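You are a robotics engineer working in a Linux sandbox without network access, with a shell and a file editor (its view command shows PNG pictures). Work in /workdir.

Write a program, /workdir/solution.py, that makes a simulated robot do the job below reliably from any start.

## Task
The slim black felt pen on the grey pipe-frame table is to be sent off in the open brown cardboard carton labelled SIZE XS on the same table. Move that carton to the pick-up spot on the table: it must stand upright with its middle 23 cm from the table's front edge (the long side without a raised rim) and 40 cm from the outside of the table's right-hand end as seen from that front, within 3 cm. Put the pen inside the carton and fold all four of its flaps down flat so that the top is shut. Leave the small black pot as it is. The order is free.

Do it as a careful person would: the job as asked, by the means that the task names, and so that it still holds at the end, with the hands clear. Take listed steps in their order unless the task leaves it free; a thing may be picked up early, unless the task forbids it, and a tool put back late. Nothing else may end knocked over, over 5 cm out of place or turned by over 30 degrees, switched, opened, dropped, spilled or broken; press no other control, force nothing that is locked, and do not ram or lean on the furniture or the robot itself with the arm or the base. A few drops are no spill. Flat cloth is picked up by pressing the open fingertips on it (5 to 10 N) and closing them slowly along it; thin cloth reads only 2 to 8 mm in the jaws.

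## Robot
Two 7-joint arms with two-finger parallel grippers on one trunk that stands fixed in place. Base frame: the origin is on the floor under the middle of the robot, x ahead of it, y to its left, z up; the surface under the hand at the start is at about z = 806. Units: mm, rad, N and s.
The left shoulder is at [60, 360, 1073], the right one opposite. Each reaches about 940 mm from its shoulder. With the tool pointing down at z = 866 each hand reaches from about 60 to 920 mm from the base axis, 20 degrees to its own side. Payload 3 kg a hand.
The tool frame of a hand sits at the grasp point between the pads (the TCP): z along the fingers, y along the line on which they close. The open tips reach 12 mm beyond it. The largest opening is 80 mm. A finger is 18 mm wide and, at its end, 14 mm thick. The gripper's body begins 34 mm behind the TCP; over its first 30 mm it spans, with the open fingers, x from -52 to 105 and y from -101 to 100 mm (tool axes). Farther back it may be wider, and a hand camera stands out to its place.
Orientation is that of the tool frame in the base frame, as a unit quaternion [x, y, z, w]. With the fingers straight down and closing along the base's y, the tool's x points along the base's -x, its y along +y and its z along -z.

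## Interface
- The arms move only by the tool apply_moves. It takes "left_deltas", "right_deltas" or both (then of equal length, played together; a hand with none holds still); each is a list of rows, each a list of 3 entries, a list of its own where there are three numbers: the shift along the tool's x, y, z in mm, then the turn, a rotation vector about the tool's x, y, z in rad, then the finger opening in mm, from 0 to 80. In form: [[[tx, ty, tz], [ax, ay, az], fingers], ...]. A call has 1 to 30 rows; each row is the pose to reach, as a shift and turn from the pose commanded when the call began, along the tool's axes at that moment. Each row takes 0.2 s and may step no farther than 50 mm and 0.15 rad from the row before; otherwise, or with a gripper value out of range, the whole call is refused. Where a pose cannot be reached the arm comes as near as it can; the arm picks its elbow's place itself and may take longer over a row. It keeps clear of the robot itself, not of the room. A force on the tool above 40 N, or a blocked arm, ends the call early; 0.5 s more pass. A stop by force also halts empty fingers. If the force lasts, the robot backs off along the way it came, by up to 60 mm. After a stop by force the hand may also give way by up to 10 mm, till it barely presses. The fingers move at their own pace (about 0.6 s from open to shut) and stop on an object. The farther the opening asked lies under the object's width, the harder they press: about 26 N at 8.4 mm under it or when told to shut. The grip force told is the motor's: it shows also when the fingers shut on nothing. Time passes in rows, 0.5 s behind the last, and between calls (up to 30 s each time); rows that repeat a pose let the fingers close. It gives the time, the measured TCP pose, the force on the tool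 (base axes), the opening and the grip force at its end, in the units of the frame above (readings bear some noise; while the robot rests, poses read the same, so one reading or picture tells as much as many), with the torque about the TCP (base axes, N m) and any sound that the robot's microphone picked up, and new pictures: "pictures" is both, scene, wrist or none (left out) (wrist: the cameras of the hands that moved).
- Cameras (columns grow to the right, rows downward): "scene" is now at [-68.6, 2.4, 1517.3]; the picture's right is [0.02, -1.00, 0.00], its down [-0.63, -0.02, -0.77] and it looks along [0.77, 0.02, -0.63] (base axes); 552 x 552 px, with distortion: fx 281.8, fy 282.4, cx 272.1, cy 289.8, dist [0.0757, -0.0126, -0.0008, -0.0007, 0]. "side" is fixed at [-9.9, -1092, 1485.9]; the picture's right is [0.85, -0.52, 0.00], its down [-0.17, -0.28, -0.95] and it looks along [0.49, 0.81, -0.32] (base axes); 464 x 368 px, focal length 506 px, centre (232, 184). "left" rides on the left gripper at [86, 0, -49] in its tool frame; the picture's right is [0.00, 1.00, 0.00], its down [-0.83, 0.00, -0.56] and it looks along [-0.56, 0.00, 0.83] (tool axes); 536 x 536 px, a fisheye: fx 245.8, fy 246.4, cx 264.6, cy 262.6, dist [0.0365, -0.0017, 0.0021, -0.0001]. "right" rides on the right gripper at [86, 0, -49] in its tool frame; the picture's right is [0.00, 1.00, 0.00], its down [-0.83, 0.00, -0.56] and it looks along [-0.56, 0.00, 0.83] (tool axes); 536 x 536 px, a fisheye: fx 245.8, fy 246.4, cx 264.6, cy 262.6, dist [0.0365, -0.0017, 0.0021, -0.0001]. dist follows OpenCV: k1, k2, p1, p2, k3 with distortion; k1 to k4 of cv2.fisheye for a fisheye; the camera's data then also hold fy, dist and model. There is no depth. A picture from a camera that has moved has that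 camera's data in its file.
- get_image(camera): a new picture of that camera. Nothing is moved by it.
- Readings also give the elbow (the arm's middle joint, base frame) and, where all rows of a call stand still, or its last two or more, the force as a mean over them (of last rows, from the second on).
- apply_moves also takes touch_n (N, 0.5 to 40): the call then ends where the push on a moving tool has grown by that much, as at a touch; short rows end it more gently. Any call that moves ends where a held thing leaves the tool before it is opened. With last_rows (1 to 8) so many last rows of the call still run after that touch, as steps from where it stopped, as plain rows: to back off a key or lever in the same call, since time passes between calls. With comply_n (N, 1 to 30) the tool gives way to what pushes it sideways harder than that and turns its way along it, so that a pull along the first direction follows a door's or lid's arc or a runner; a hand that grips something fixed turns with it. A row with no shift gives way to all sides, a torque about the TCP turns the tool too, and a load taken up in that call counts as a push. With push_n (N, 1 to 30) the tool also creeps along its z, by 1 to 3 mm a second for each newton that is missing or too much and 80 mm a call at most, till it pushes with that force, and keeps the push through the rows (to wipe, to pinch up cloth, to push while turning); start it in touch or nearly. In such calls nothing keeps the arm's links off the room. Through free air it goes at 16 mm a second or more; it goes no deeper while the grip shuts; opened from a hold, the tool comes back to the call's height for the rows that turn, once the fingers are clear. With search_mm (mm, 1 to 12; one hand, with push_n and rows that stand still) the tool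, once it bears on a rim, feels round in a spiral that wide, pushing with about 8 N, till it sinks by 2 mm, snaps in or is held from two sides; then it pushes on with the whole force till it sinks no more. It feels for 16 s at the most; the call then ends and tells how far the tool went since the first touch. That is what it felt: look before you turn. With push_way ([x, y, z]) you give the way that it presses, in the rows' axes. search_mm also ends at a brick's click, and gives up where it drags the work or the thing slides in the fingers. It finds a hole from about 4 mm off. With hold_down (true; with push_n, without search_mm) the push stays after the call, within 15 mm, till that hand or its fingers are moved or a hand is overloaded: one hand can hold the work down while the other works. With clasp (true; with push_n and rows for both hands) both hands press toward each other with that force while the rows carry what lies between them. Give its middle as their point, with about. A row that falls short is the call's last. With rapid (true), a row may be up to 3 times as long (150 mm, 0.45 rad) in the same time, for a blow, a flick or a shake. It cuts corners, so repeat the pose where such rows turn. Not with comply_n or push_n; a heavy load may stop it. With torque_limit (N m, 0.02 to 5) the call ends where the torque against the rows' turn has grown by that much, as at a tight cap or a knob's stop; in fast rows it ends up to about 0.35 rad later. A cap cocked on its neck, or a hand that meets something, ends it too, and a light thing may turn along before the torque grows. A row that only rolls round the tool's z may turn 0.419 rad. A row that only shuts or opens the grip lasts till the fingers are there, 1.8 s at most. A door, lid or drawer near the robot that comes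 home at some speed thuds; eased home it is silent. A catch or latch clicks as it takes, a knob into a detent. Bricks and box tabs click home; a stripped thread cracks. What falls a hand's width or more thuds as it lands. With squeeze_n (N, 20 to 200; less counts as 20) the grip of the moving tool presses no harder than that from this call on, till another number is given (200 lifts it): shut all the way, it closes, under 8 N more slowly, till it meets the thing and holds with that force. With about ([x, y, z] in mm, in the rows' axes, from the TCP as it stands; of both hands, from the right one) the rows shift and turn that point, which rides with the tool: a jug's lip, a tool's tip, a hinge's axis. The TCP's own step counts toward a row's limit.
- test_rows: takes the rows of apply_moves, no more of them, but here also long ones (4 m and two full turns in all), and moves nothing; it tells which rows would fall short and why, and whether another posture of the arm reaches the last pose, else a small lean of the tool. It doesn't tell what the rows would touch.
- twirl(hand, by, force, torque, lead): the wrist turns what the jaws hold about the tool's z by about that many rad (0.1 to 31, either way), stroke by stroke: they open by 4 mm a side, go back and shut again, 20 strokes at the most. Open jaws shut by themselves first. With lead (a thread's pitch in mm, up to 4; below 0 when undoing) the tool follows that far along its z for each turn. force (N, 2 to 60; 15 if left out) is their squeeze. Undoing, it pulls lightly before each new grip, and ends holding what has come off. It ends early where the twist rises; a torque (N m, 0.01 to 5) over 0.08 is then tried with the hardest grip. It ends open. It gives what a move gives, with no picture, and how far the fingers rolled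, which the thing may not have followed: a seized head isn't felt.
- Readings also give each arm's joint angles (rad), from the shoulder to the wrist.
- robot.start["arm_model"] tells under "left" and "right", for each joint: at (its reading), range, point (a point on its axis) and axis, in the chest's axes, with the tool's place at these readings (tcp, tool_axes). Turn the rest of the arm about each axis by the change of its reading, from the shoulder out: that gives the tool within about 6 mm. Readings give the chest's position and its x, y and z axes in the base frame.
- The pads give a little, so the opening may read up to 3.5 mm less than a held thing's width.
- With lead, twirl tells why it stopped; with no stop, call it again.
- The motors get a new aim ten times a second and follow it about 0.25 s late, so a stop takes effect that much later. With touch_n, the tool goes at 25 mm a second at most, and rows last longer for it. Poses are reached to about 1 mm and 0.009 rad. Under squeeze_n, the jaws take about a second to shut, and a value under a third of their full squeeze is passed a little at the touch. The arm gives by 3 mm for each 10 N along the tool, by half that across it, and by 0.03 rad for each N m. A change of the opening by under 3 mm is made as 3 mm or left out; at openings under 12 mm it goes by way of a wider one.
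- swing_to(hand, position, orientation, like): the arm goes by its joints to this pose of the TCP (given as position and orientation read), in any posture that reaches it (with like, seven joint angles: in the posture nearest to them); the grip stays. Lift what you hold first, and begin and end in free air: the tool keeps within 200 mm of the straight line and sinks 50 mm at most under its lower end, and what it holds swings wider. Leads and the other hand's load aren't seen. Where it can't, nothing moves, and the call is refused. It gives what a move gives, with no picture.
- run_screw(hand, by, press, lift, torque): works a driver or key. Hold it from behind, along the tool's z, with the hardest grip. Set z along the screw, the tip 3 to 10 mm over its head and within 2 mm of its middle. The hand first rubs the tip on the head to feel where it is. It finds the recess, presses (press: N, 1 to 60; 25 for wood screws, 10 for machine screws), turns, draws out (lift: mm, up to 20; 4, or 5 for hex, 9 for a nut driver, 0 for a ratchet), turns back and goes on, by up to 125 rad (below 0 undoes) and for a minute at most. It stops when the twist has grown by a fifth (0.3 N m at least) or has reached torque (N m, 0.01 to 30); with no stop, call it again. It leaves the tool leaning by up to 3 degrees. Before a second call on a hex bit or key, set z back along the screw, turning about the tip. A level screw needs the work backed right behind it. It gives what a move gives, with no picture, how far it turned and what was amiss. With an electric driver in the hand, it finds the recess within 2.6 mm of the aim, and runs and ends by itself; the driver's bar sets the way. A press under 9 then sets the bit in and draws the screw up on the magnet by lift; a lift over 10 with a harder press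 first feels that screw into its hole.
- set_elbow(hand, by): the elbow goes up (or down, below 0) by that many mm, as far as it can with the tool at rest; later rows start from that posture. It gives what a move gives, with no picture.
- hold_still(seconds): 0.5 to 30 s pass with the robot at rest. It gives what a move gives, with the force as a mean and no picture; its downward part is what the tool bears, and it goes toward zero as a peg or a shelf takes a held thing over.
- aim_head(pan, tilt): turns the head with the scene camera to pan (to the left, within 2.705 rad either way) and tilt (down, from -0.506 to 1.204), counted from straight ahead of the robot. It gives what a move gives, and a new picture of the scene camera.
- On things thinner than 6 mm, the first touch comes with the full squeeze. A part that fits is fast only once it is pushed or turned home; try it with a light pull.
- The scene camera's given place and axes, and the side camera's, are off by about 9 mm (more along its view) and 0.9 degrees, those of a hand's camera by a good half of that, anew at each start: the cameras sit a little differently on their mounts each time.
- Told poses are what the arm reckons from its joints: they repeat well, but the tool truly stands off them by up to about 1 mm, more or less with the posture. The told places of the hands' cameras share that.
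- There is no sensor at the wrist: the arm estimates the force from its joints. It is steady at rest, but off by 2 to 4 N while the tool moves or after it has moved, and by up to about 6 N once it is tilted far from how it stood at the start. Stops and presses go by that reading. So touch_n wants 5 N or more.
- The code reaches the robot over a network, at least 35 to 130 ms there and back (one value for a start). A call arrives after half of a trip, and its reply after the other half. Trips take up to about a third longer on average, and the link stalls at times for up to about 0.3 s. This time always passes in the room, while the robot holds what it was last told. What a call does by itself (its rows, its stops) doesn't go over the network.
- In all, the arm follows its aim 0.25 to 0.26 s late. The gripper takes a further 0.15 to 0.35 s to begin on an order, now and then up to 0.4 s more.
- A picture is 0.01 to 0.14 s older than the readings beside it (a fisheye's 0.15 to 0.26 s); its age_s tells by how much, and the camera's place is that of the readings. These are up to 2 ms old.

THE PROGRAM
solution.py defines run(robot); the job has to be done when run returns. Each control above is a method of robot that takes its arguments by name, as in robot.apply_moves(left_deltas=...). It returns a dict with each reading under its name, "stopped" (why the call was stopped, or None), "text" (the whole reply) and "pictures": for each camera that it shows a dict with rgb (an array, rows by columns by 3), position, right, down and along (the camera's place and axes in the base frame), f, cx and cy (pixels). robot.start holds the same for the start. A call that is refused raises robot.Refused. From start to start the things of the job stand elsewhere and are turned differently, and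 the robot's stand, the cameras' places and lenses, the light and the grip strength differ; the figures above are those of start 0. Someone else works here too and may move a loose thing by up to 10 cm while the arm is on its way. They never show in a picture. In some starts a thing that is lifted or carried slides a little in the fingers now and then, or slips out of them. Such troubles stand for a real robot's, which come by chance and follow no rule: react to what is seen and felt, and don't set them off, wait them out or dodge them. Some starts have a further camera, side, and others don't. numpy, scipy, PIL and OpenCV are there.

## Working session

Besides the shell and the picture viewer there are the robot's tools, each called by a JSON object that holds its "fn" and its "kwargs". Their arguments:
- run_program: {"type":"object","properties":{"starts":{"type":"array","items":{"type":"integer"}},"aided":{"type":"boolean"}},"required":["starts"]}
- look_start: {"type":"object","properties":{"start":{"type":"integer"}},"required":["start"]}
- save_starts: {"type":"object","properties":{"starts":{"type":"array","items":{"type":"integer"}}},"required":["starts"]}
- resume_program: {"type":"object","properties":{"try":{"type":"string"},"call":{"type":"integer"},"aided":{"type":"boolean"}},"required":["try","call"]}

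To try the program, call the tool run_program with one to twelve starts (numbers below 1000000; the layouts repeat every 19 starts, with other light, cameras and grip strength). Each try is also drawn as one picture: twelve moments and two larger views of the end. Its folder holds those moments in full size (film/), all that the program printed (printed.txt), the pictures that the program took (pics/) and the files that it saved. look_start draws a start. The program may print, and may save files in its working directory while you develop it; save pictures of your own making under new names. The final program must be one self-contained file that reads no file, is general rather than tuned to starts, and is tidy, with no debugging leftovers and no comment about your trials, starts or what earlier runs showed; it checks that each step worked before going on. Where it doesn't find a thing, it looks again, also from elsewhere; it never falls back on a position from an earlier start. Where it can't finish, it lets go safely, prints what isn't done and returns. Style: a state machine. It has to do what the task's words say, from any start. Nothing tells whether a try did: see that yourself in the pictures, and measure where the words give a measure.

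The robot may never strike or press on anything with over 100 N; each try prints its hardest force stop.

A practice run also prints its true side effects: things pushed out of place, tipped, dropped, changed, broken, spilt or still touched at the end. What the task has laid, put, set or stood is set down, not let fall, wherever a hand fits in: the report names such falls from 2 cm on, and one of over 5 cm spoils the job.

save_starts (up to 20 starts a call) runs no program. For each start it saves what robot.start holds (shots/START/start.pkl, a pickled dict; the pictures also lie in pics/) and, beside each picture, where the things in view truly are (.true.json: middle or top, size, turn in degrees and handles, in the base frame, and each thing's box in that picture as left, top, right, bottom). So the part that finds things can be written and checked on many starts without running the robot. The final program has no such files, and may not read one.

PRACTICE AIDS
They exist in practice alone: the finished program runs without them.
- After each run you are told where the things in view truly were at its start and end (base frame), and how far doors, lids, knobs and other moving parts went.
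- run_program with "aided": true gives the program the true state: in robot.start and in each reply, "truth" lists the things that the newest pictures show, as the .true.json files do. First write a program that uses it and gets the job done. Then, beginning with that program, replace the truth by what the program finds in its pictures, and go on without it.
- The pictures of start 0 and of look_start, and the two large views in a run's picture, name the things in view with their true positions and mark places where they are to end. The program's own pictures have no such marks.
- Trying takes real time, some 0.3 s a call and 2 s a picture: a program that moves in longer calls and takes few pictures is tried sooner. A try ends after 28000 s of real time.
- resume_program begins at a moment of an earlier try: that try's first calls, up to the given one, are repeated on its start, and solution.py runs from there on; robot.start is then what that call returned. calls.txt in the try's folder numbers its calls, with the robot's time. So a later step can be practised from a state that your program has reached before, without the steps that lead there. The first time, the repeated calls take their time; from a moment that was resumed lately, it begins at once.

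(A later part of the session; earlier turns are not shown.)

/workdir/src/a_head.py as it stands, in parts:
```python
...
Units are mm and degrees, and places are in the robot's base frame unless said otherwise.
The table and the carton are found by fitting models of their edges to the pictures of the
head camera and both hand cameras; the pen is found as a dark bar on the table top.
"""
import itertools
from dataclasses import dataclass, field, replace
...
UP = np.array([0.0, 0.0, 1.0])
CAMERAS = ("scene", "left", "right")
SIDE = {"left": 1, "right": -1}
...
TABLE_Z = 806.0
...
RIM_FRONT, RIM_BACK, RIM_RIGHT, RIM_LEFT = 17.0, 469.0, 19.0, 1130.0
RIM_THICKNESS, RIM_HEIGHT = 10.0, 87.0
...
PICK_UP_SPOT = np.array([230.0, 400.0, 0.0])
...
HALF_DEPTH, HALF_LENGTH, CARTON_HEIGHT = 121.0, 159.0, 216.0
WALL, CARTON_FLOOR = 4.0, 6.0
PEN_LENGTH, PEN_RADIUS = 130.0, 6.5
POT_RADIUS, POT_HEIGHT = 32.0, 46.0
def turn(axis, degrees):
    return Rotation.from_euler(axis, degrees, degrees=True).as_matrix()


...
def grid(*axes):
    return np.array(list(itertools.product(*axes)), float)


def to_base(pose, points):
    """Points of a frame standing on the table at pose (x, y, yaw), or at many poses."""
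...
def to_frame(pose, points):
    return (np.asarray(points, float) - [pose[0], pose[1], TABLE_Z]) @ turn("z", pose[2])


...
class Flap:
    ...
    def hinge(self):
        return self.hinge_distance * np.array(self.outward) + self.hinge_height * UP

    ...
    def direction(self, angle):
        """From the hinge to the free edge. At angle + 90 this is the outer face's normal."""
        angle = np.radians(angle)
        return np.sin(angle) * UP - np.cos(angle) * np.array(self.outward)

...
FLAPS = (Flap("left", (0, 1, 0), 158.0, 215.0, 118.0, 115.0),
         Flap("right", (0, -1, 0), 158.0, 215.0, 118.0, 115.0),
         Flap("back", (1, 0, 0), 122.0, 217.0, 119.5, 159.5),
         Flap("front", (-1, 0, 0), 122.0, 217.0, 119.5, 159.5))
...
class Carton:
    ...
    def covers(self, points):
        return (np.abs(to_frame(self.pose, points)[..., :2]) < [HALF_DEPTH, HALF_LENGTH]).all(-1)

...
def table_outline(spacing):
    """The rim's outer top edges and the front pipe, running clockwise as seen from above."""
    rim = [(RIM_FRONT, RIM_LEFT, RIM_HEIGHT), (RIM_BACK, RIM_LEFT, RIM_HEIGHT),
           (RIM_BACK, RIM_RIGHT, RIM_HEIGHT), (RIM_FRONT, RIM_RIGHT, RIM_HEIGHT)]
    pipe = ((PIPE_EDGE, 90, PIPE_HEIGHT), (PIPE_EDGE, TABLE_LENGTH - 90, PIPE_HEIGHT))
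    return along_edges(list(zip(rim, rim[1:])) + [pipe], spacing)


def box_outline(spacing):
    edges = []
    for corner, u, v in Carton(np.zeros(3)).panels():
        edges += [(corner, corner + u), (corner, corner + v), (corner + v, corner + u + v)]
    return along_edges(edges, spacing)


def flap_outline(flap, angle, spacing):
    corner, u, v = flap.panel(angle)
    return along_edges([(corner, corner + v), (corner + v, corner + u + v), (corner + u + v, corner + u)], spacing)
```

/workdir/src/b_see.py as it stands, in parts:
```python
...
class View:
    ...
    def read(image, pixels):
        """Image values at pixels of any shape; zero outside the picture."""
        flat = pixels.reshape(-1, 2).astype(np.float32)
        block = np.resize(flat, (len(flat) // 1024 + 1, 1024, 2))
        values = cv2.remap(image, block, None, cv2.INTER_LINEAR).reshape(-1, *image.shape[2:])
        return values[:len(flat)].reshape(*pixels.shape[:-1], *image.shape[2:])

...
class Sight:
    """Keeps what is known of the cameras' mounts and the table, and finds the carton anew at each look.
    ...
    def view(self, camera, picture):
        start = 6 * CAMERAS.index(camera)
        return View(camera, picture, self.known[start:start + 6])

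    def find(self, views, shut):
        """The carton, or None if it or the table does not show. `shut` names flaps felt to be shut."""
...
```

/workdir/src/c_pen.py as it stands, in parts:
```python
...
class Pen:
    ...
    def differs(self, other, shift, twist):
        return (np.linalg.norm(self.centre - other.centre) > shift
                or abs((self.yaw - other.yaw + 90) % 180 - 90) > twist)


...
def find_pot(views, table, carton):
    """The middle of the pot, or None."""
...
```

```bash
cd /workdir && cat > src/d_hands.py <<'E'
# ---------------------------------------------------------------- the hands

DOWN = np.diag([-1.0, 1.0, -1.0])
SHOULDER = np.array([60.0, 360.0])
PARK = np.array([480.0, 330.0, 1290.0])
PARK_POSTURE = np.array([0.07, -0.39, 0.0, 1.92, 0.0, 1.62, 0.07])
OVER_FLAPS = 1175.0
OPEN, FINGER_TIP = 80.0, 12.0


@dataclass(frozen=True)
class Pose:
    """A tool pose, with the finger opening wanted on the way there (None: as before)."""
    place: np.ndarray
    axes: np.ndarray
    opening: float = None

    def at_height(self, height):
        return replace(self, place=np.array([self.place[0], self.place[1], height]))

    def raised(self, rise):
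        return self.at_height(self.place[2] + rise)

    def turn_to(self, other):
        return Rotation.from_matrix(self.axes.T @ other.axes).as_rotvec()


def carton_pose(pose, place, axes, opening=None):
    """A tool pose that is given in the frame of a carton standing at `pose`."""
    return Pose(to_base(pose, place), turn("z", pose[2]) @ axes, opening)


class Arms:
    """Moves the hands through waypoints and keeps the latest readings."""

    def __init__(self, robot):
        self.robot, self.reading = robot, robot.start
        self.opening = dict.fromkeys(SIDE, OPEN)

    def pose(self, hand):
        return Pose(np.array(self.reading[hand + "_position"], float),
                    Rotation.from_quat(self.reading[hand + "_orientation"]).as_matrix())

    def holds_pen(self, hand):
        return self.opening[hand] == 0 and PEN_RADIUS < self.reading[hand + "_width"] < 4 * PEN_RADIUS

    def move(self, step=40.0, touch=None, **paths):
        """True if all hands got to the end. With `touch`, they stop at a push of that many newtons."""
        stages = [tuple(self.pose(hand) for hand in paths)] + list(zip(*paths.values()))
        poses = {hand: [] for hand in paths}
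        opening = dict(self.opening)
        for starts, ends in zip(stages, stages[1:]):
            count = max(max(np.linalg.norm(b.place - a.place) / step, np.linalg.norm(a.turn_to(b)) / 0.12)
                        for a, b in zip(starts, ends))
            for hand, a, b in zip(paths, starts, ends):
                if b.opening is not None:
                    opening[hand] = float(b.opening)
                poses[hand] += [Pose(a.place + share * (b.place - a.place),
                                     a.axes @ Rotation.from_rotvec(share * a.turn_to(b)).as_matrix(), opening[hand])
                                for share in np.linspace(0, 1, int(count) + 2)[1:]]
        total = len(next(iter(poses.values())))
        return all(self.send({hand: poses[hand][first:first + 30] for hand in paths}, touch)
                   for first in range(0, total, 30))

    def send(self, poses, touch):
        call = {"touch_n": touch} if touch else {}
        for hand, path in poses.items():
            now = self.pose(hand)
            call[hand + "_deltas"] = [[((pose.place - now.place) @ now.axes).tolist(), now.turn_to(pose).tolist(),
                                       pose.opening] for pose in path]
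            self.opening[hand] = path[-1].opening
        self.reading = self.robot.apply_moves(**call)
        return not self.reading["stopped"] and all(
            np.linalg.norm(self.pose(hand).place - path[-1].place) < 12 for hand, path in poses.items())

    def grip(self, hand, opening, rise=0.0):
        self.move(**{hand: [replace(self.pose(hand).raised(rise), opening=opening)] * 2})

    def feel_down(self, hand, height, touch=6):
        """Lower the hand gently, at most to that height. Gives the height where it touched, or None."""
        self.move(step=1.5, touch=touch, **{hand: [self.pose(hand).at_height(height)]})
        return self.pose(hand).place[2] if self.reading["stopped"] else None

    def withdraw(self, place=PARK):
        """Both hands go straight up over the flaps, and then to a place on their own side."""
        low = {hand: self.pose(hand) for hand in SIDE if self.pose(hand).place[2] < OVER_FLAPS - 10}
        if low:
            self.move(step=30, **{hand: [pose.at_height(OVER_FLAPS)] for hand, pose in low.items()})
        self.move(**{hand: [Pose(place * [1, side, 1], DOWN, None if self.holds_pen(hand) else OPEN)]
                     for hand, side in SIDE.items()})

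    def park(self):
        self.withdraw()
        for hand, side in SIDE.items():
            if np.abs(self.reading[hand + "_joint angles"] - PARK_POSTURE).max() > 0.3:
                self.reading = self.robot.swing_to(hand=hand, position=(PARK * [1, side, 1]).tolist(),
                                                   orientation=[0, 1, 0, 0], like=PARK_POSTURE.tolist())


# ---------------------------------------------------------------- grasping the pen

# The hand leans so that its camera stays clear of the carton's front wall when the pen lies level.
PEN_LEAN = turn("y", 13) @ DOWN
GRASP_HEIGHT = 15.5


def obstacles(table, carton, pot):
    """Points on the upper edges of everything that stands on the table."""
    rim = table_outline(10)[0]
    rim = rim[rim[:, 2] > 0]
    rim[:, :2] = np.clip(rim[:, :2], [0, RIM_RIGHT + RIM_THICKNESS], np.array([RIM_BACK, RIM_LEFT]) - RIM_THICKNESS)
    edges = [box_outline(10)] + [flap_outline(flap, angle, 10) for flap, angle in zip(FLAPS, carton.angles)]
    points = [to_base(table, rim)] + [to_base(carton.pose, points) for points, _ in edges]
    if pot is not None:
        ring = np.radians(np.arange(0, 360, 20))
        points.append(pot + np.c_[POT_RADIUS * np.cos(ring), POT_RADIUS * np.sin(ring), 0 * ring + POT_HEIGHT / 2])
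    return np.concatenate(points)


def clearance(pose, points):
    """The least gap between the points and a hand that comes straight down to that pose."""
    rises = np.arange(0.0, 351.0, 50.0)[:, None, None] * UP
    x, y, z = np.moveaxis((points - pose.place - rises) @ pose.axes, -1, 0)
    fingers, body = (-9, 9, pose.opening / 2 + 16, FINGER_TIP), (-52, 35, 101, -34)
    camera, wrist = (35, 105, 28, -40), (-70, 70, 70, -115)
    return min(np.max([back - x, x - front, np.abs(y) - side, z - end], 0).min()
               for back, front, side, end in (fingers, body, camera, wrist))


def plan_grasp(pen, points, axes_now):
    """A pose with the pen between the fingers and the hand clear of the points, or None."""
    yaws = [yaw for yaw in pen.yaw % 180 + np.array([-180, 0]) if abs(yaw) < 135]
    choices = []
    for yaw, along, across in grid(yaws, [0, -15, 15, -28, 28], [0, -12, 12, -24, 24]):
        place = pen.centre + turn("z", yaw) @ [along, across, 0]
        pose = Pose(place, turn("z", yaw) @ PEN_LEAN, OPEN).at_height(TABLE_Z + GRASP_HEIGHT)
        gap = clearance(pose, points)
        twist = Rotation.from_matrix(axes_now.T @ pose.axes).magnitude()
        if gap > 4:
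            choices.append((min(gap, 22) - 0.3 * abs(along) - 0.25 * abs(across) - 2 * twist, pose))
    return max(choices, key=lambda choice: choice[0])[1] if choices else None


# ---------------------------------------------------------------- moving the carton and its flaps

CLASP_HEIGHT = CARTON_HEIGHT - 18
CLASP_REACH = 755.0


def at_end_wall(hand, pose, spread, height, wall=None):
    """The open fingers flat along an end wall of the carton: the hand's own, unless `wall` is the other side."""
    side = SIDE[hand]
    axes = turn("x", -10 * side) @ turn("z", -90 * side) @ DOWN
    return carton_pose(pose, [0, (wall or side) * spread, height], axes, OPEN)


@dataclass(frozen=True)
class Fold:
    """How a hand folds a flap: its fingers hook behind the free edge and follow it round the hinge."""
    flap: Flap
    hand: str
    yaw: float
    lean_range: tuple
    opening: float = 0.0
    sideways: float = 0.0

    def hook(self, pose, angle, away=0.0, back=0.0):
        flap = self.flap
        lean = np.clip(angle - 100, *self.lean_range)
        axes = Rotation.from_rotvec(lean * flap.axis, degrees=True).as_matrix() @ turn("z", self.yaw) @ DOWN
        slant = angle - 90 - lean
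        finger_angle = angle - max(slant, 0)
        behind = 9 * np.cos(np.radians(min(slant, 0))) + 2 + away
        tip = (flap.hinge + flap.length * flap.direction(angle) + [0, self.sideways, 0]
               - 22 * flap.direction(finger_angle) + behind * flap.direction(finger_angle + 90))
        if self.opening:
            tip -= (self.opening / 2 + 7) * np.sign(axes[:, 1] @ flap.outward) * axes[:, 1]
        return carton_pose(pose, tip - (FINGER_TIP + back) * axes[:, 2], axes, self.opening)

    def press(self, pose):
        """Where the shut fingers touch the flap when it lies flat."""
        place = self.flap.hinge + 85 * self.flap.direction(0) + (FINGER_TIP + 1) * UP
        return carton_pose(pose, place, turn("z", self.yaw) @ DOWN, 0.0)


FOLDS = (Fold(FLAPS[0], "left", -90, (5, 60)), Fold(FLAPS[1], "right", 90, (5, 60)),
         Fold(FLAPS[2], "right", 90, (-10, -10), OPEN, -110), Fold(FLAPS[3], "right", 0, (0, 25)))


E
cat > src/e_job.py <<'E'
# ---------------------------------------------------------------- the job

class Job:
    """A state machine: each state is a method that returns the next one.

    Every action ends in `survey`, which looks at the result; `choose` then picks what is still
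    to be done, so a step that did not work, or that somebody undid, is simply done again.
    """
    TRIES = {"survey": 40, "choose": 50, "look_around": 9, "move_carton": 8, "fold_flap": 10}
    LOOKOUTS = np.array([[590.0, 180.0, 1230.0], [430.0, 500.0, 1200.0], [660.0, 330.0, 1200.0]])

    def __init__(self, robot):
        self.robot, self.arms, self.sight = robot, Arms(robot), Sight()
        self.visits = collections.Counter()
        self.views = []
        self.carton = self.pen = self.pot = self.grasp = None
        self.pen_hand = "left"
        self.packed = False
        self.shut = set()

    def run(self):
        state = self.survey
        while state:
            self.visits[state.__name__] += 1
            if self.visits[state.__name__] > self.TRIES.get(state.__name__, 6):
                state = self.give_up
            try:
                state = state()
            except self.robot.Refused as refusal:
                state = None if state == self.give_up else self.retry(f"a call was refused: {refusal}")
        self.report()

    # ------------------------------------------------------------ helpers

    def retry(self, trouble):
        print(f"Looking again, as {trouble}.")
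        return self.survey

    def take(self, cameras):
        return [self.sight.view(camera, self.robot.get_image(camera=camera)["pictures"][camera])
                for camera in cameras]

    def look(self):
        """Find the carton with all cameras. False if it does not show."""
        self.views = self.take(CAMERAS)
        carton = self.sight.find(self.views, self.shut)
        self.carton = carton or self.carton
        return carton is not None

    def carton_stayed(self):
        """Look from where the hands are, and keep the flap angles that were seen from farther off."""
        before = self.carton
        found = self.look()
        self.carton = replace(self.carton, angles=before.angles)
        return found and np.abs(self.carton.pose - before.pose).max() < 10

    def spot(self):
        table = self.sight.table
        return np.array([*to_base(table, PICK_UP_SPOT)[:2], table[2]])

    def off_spot(self):
        return np.linalg.norm((self.carton.pose - self.spot())[:2])

    def plan(self, carton):
        return plan_grasp(self.pen, obstacles(self.sight.table, carton, self.pot), self.arms.pose(self.pen_hand).axes)

    def sweep(self, fold, start, end):
        """Swing a flap from one angle down to another."""
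        hand, pose = fold.hand, self.carton.pose
        ready = fold.hook(pose, start, away=18, back=45)
        arc = [fold.hook(pose, angle) for angle in np.linspace(start, end, int((start - end) / 7) + 2)]
        return (self.arms.move(**{hand: [ready.at_height(max(ready.place[2], OVER_FLAPS)), ready]})
                and self.arms.move(step=15, **{hand: [fold.hook(pose, start, away=18)] + arc}))

    def set_pen_down(self, pose):
        """Lower the pen onto the level surface that `pose` would hold it on, and let go once it rests."""
        hand, arms = self.pen_hand, self.arms
        arms.move(step=20, touch=12, **{hand: [pose.raised(20)]})
        for touch in (6, 12):
            if not arms.holds_pen(hand) or arms.pose(hand).place[2] > pose.place[2] + 70:
                return False
            arms.feel_down(hand, pose.place[2] - 6, touch)
            if arms.pose(hand).place[2] < pose.place[2] + 6:
                arms.grip(hand, OPEN / 2, rise=1)
                return True
        return False

    # ------------------------------------------------------------ states: looking and choosing

    def survey(self):
        self.arms.park()
        if not self.look():
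            return self.look_around
        self.shut &= {flap.name for flap, angle in zip(FLAPS, self.carton.angles) if angle < 20}
        if not self.packed:
            pot = find_pot(self.views, self.sight.table, self.carton)
            self.pot = self.pot if pot is None else pot
        return self.choose

    def look_around(self):
        print("Looking from elsewhere.")
        self.arms.withdraw(self.LOOKOUTS[(self.visits["look_around"] - 1) % len(self.LOOKOUTS)])
        self.arms.reading = self.robot.aim_head(pan=0.0, tilt=0.75)
        return self.choose if self.look() else self.look_around

    def choose(self):
        if not self.shut and self.off_spot() > 12:
            return self.move_carton
        if self.arms.holds_pen(self.pen_hand):
            return self.carry_pen
        if not self.packed:
            self.pen = find_pen(self.views, self.sight.table, self.carton)
            if self.pen is None:
                return self.look_around
            if not self.carton.covers(self.pen.centre):
                return self.reach_pen
            self.packed = True
        if len(self.shut) < len(FLAPS):
            return self.fold_flap
        return self.move_carton if self.off_spot() > 16 else None

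    # ------------------------------------------------------------ states: the carton

    def move_carton(self):
        """Slide the carton between both hands: from inside while it is open, else from outside.

        If one hand cannot reach it, the other one first draws it toward that hand's side.
        """
        free, firm = (195.0, 169.0) if self.shut else (120.0, 144.5)
        hands, wall, goal = list(SIDE), None, self.spot()
        for hand, side in SIDE.items():
            ahead, aside = at_end_wall(hand, self.carton.pose, firm, 0).place[:2] * [1, side] - SHOULDER
            if np.hypot(ahead, aside) > CLASP_REACH and not self.shut:
                lacking = abs(aside) - np.sqrt(max(CLASP_REACH ** 2 - ahead ** 2, 0))
                hands, wall = [other for other in SIDE if other != hand], side
                goal = self.carton.pose + [0, side * (lacking + 25), 0]

        def move(stages, **how):
            return self.arms.move(**how, **{hand: [at_end_wall(hand, *stage, wall) for stage in stages]
                                            for hand in hands})

        self.arms.opening.update(dict.fromkeys(hands, OPEN))
        if not move([(self.carton.pose, max(free, 135), OVER_FLAPS - TABLE_Z)]):
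            return self.retry("the hands did not get over the carton")
        for height in (CARTON_HEIGHT + 45, CLASP_HEIGHT):
            if not self.carton_stayed():
                return self.retry("the carton is not where it was")
            if not move([(self.carton.pose, free, height)], step=10, touch=10):
                return self.retry("the hands met something at the carton")
        start = self.carton.pose
        take_hold = [(start, spread, CLASP_HEIGHT) for spread in np.linspace(free, firm, 5)[1:]]
        slide = [(start + (goal - start) * (1 - np.cos(phase)) / 2, firm, CLASP_HEIGHT)
                 for phase in np.linspace(0, np.pi, 23)[1:]]
        let_go = [(goal, spread, CLASP_HEIGHT) for spread in np.linspace(firm, free, 4)]
        if not move(take_hold + slide + let_go):
            return self.retry("the carton did not slide freely")
        move([(goal, max(free, 135), OVER_FLAPS - TABLE_Z)], step=30)
        return self.survey

    def fold_flap(self):
        fold, angle = next((fold, angle) for fold, angle in zip(FOLDS, self.carton.angles)
                           if fold.flap.name not in self.shut)
        hand, arms, flat = fold.hand, self.arms, fold.press(self.carton.pose)
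        if angle > 30:
            if not self.sweep(fold, angle, 25):
                return self.retry(f"the hand did not get the {fold.flap.name} flap over")
            way = [replace(arms.pose(hand).raised(15), opening=0.0)]
        else:
            way = [flat.at_height(OVER_FLAPS)]
        touched = arms.move(step=15, **{hand: way + [flat.raised(65), flat.raised(9)]}) and \
            arms.feel_down(hand, flat.place[2] - 8)
        if not touched or touched > flat.place[2] + 5:
            return self.retry(f"the {fold.flap.name} flap was not felt to lie flat")
        self.shut.add(fold.flap.name)
        return self.survey

    # ------------------------------------------------------------ states: the pen

    def reach_pen(self):
        """Come down over the pen, looking at it again on the way."""
        self.pen_hand = hand = "left" if to_frame(self.carton.pose, self.pen.centre)[1] > 0 else "right"
        self.grasp = self.plan(self.carton)
        if self.grasp is None:
            return self.make_room
        self.arms.move(**{hand: [self.grasp.at_height(OVER_FLAPS)]})
        for rise, touch in ((130, None), (45, 10)):
            if not self.arms.move(step=25, touch=touch, **{hand: [self.grasp.raised(rise)]}):
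                return self.retry("the hand did not get over the pen")
            pen = find_pen(self.take([hand]), self.sight.table, self.carton)
            if pen is None or pen.differs(self.pen, 20, 12):
                return self.retry("the pen is not where it was")
            self.pen = pen
            grasp = self.plan(self.carton)
            if grasp is None or np.linalg.norm(grasp.turn_to(self.grasp)) > 0.5:
                grasp = self.grasp
            self.grasp = grasp
        return self.pick_pen

    def make_room(self):
        """Stand the side flap up if it hangs over the way to the pen."""
        index = list(SIDE).index(self.pen_hand)
        angles = np.where(np.arange(4) == index, 95.0, self.carton.angles)
        if self.carton.angles[index] > 110 and self.plan(replace(self.carton, angles=angles)):
            self.sweep(FOLDS[index], self.carton.angles[index], 95)
            return self.survey
        return self.give_up

    def pick_pen(self):
        hand, arms = self.pen_hand, self.arms
        arms.move(step=4, touch=8, **{hand: [self.grasp.raised(30), self.grasp]})
        if arms.pose(hand).place[2] > self.grasp.place[2] + 4:
            return self.retry("the hand met something over the pen")
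        arms.grip(hand, 0.0)
        if not arms.holds_pen(hand):
            arms.grip(hand, OPEN)
            return self.retry("the fingers missed the pen")
        arms.move(step=15, **{hand: [self.grasp.raised(rise) for rise in (5, 110)]}) if False else None
        return self.carry_pen

    def carry_pen(self):
        """Bring the pen beside the carton, low over the table, and then up to the height of its top."""
        hand, side, pose = self.pen_hand, SIDE[self.pen_hand], self.carton.pose
        here = self.arms.pose(hand)
        beside = side * to_frame(pose, here.place)[1] > HALF_LENGTH + 80
        lifted = here.at_height(max(here.place[2], TABLE_Z + RIM_HEIGHT + 35 if beside else OVER_FLAPS))
        flap, angle = FLAPS[side < 0], self.carton.angles[int(side < 0)]
        top = max(CARTON_HEIGHT, flap.hinge_height + flap.length * flap.direction(angle)[2])
        gate = carton_pose(pose, [12, side * 400, top + 55], PEN_LEAN)
        below = gate.at_height(lifted.place[2])
        self.arms.move(step=20, **{hand: [lifted, replace(below, axes=here.axes), below, gate]})
        if not self.arms.holds_pen(hand):
            return self.retry("the pen slipped out of the fingers")
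        if np.linalg.norm(self.arms.pose(hand).place - gate.place) > 12 or not self.carton_stayed():
            return self.retry("the way into the carton has changed")
        return self.place_pen

    def place_pen(self):
        hand, arms = self.pen_hand, self.arms
        rest = carton_pose(self.carton.pose, [12, 38 * SIDE[hand], CARTON_FLOOR + GRASP_HEIGHT], PEN_LEAN)
        if not arms.move(step=20, **{hand: [rest.at_height(arms.pose(hand).place[2])]}):
            return self.retry("the pen did not get over the carton")
        arms.reading = self.robot.set_elbow(hand=hand, by=100)
        if not self.set_pen_down(rest):
            return self.retry("the pen did not get to the carton's floor")
        arms.move(step=25, **{hand: [rest.raised(40), replace(rest.raised(250), opening=OPEN)]})
        pen = find_pen(self.take([hand]), self.sight.table, self.carton)
        self.packed = pen is not None and bool(self.carton.covers(pen.centre))
        return self.survey

    # ------------------------------------------------------------ the end

    def give_up(self):
        """Put the pen back if it is still held, and take the hands away."""
        hand = self.pen_hand
        if self.arms.holds_pen(hand):
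            self.arms.withdraw()
            back = replace(self.grasp, opening=None)
            self.arms.move(**{hand: [back.at_height(OVER_FLAPS)]})
            self.set_pen_down(back)
        self.arms.park()

    def report(self):
        missing = [] if self.packed else ["the pen is not in the carton"]
        missing += [f"the {flap.name} flap is not shut" for flap in FLAPS if flap.name not in self.shut]
        if self.carton is None:
            missing.append("the carton was not found")
        elif self.off_spot() > 25:
            missing.append(f"the carton is {self.off_spot():.0f} mm from the pick-up spot")
        print("Not done: " + "; ".join(missing) + "." if missing else
              f"Done: the shut carton with the pen stands {self.off_spot():.0f} mm from the pick-up spot.")


def run(robot):
    Job(robot).run()
E
sed -i '/if False else None/d' src/e_job.py
sed -i 's/^import itertools/import collections\nimport itertools/' src/a_head.py
cat > build.sh <<'E'
#!/bin/bash
# concatenates the parts; with an argument, appends that development hook
cat src/a_head.py <(printf '\n\n') src/b_see.py src/c_pen.py src/d_hands.py src/e_job.py $1 | cat -s | python3 -c "
import sys,re
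s=sys.stdin.read()
s=re.sub(r'\n\n(?=(def |class |@dataclass|# -----------------------------------------------------------))','\n\n\n',s)
s=re.sub(r'(# -{20,} [^\n]*)\n\n\n(?=def |class |@)',r'\1\n\n',s)
s=re.sub(r'(\n    [^\n]*\n)\n(?=[A-Z_]+ = )',r'\1\n\n',s)
sys.stdout.write(s)" > solution.py
python3 -c "import ast;ast.parse(open('solution.py').read())" && wc -l solution.py
E
chmod +x build.sh
cat > exp/hook.py <<'E'


# development log
import pickle as _pk
_log = open("log.txt", "w")
np.set_printoptions(precision=1, suppress=True, linewidth=200)
def _say(*a): print(*a, file=_log, flush=True)
def _wrap(cls, name, after):
    f = getattr(cls, name)
    def g(self, *a, **k):
        r = f(self, *a, **k); after(self, r, *a, **k); return r
    g.__name__ = name; setattr(cls, name, g)
_wrap(Arms, "send", lambda s, r, p, t: _say("   t=%.1f" % s.reading["clock"], r, s.reading["stopped"] or "", *[f"{h} {s.pose(h).place} err {s.pose(h).place - p[h][-1].place} F {s.reading[h + '_force']} w {s.reading[h + '_width']} q {np.array(s.reading[h + '_joint angles'])}" for h in p]))
_wrap(Sight, "find", lambda s, r, *a: _say("   look", r, np.round(s.shares, 2).tolist(), s.table))
_fp = find_pen
def find_pen(*a):
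    r = _fp(*a); _say("   pen", r, "%.2f" % find_pen.best); return r
for _n in "survey look_around choose move_carton fold_flap reach_pen make_room pick_pen carry_pen place_pen give_up rake_pen".split():
    if hasattr(Job, _n): _wrap(Job, _n, lambda s, r, _n=_n: _say(_n, "->", getattr(r, "__name__", r)))
E
./build.sh exp/hook.py
```

```text
961 solution.py
```

{"fn": "run_program", "kwargs": {"starts": [38,50]}}

```text
start 38: the program ran to its end; ended at 147 s after 109 calls; force stops 0; side effects: none; picture: runs/011_start38/film.png
truly, at the start (base frame, mm): packing carton middle [632.0, -164.0, 913.0], turned -90.0 degrees; pipe table top [630.0, -120.0, 806.0], turned -90.0 degrees; slim felt pen middle [593.0, 532.0, 813.0], turned -178.0 degrees; left flap middle [632.0, 50.0, 1003.0], turned to 198.1 degrees (shut 0.0, open 112.0); right flap middle [632.0, -378.0, 1003.0], turned to 198.1 degrees (shut 0.0, open 112.0); front flap middle [485.0, -164.0, 1076.0], turned to 114.0 degrees (shut 0.0, open 112.0); back flap middle [779.0, -164.0, 1076.0], turned to 114.0 degrees (shut 0.0, open 112.0)
truly, at the end (base frame, mm): packing carton middle [632.0, -164.0, 913.0], turned -90.0 degrees; pipe table top [630.0, -120.0, 806.0], turned -90.0 degrees; slim felt pen middle [593.0, 532.0, 813.0], turned -178.0 degrees; left flap middle [632.0, 50.0, 1003.0], turned to 198.1 degrees (shut 0.0, open 112.0); right flap middle [632.0, -378.0, 1003.0], turned to 198.1 degrees (shut 0.0, open 112.0); front flap middle [485.0, -164.0, 1076.0], turned to 114.0 degrees (shut 0.0, open 112.0); back flap middle [779.0, -164.0, 1076.0], turned to 114.0 degrees (shut 0.0, open 112.0)
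truly, parts that move: left flap turns from 0 (shut) to 112 (open) degrees: 198.1 at the start, 198.1 to 198.1 on the way, 198.1 at the end; right flap turns from 0 (shut) to 112 (open) degrees: 198.1 at the start, 198.1 to 198.1 on the way, 198.1 at the end; front flap turns from 0 (shut) to 112 (open) degrees: 114 at the start, 114 to 114 on the way, 114 at the end; back flap turns from 0 (shut) to 112 (open) degrees: 114 at the start, 114 to 114 on the way, 114 at the end
Looking again, as the carton is not where it was.
Looking again, as the carton is not where it was.
Looking again, as the carton is not where it was.
Looking again, as the carton is not where it was.
Looking again, as the carton is not where it was.
Looking again, as the carton is not where it was.
Looking again, as the carton is not where it was.
Looking again, as the carton is not where it was.
Not done: the pen is not in the carton; the left flap is not shut; the right flap is not shut; the back flap is not shut; the front flap is not shut; the carton is 164 mm from the pick-up spot.

start 50: the program ran to its end; ended at 211 s after 99 calls; force stops 0; side effects: none; picture: runs/011_start50/film.png
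truly, at the start (base frame, mm): packing carton middle [701.0, -252.0, 913.0], turned -90.0 degrees; slim felt pen middle [469.0, 339.0, 813.0], turned 96.0 degrees; left flap middle [701.0, -38.0, 1003.0], turned to 198.1 degrees (shut 0.0, open 112.0); right flap middle [701.0, -466.0, 1003.0], turned to 198.1 degrees (shut 0.0, open 112.0); front flap middle [554.0, -252.0, 1076.0], turned to 114.0 degrees (shut 0.0, open 112.0); back flap middle [848.0, -252.0, 1076.0], turned to 114.0 degrees (shut 0.0, open 112.0)
truly, at the end (base frame, mm): packing carton middle [634.0, -50.0, 913.0], turned -90.0 degrees; slim felt pen middle [645.0, -11.0, 819.0], turned 0.0 degrees; left flap middle [634.0, 49.0, 1019.0], turned to -0.0 degrees (shut 0.0, open 112.0); right flap middle [634.0, -150.0, 1019.0], turned to -0.0 degrees (shut 0.0, open 112.0); front flap middle [573.0, -50.0, 1023.0], turned to -0.0 degrees (shut 0.0, open 112.0); back flap middle [695.0, -50.0, 1023.0], turned to -0.0 degrees (shut 0.0, open 112.0)
truly, parts that move: left flap turns from 0 (shut) to 112 (open) degrees: 198.1 at the start, -0 to 198.4 on the way, -0 at the end; right flap turns from 0 (shut) to 112 (open) degrees: 198.1 at the start, -0 to 198.5 on the way, -0 at the end; front flap turns from 0 (shut) to 112 (open) degrees: 114 at the start, -0 to 117.7 on the way, -0 at the end; back flap turns from 0 (shut) to 112 (open) degrees: 114 at the start, -0 to 114.4 on the way, -0 at the end
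Done: the shut carton with the pen stands 2 mm from the pick-up spot.
```

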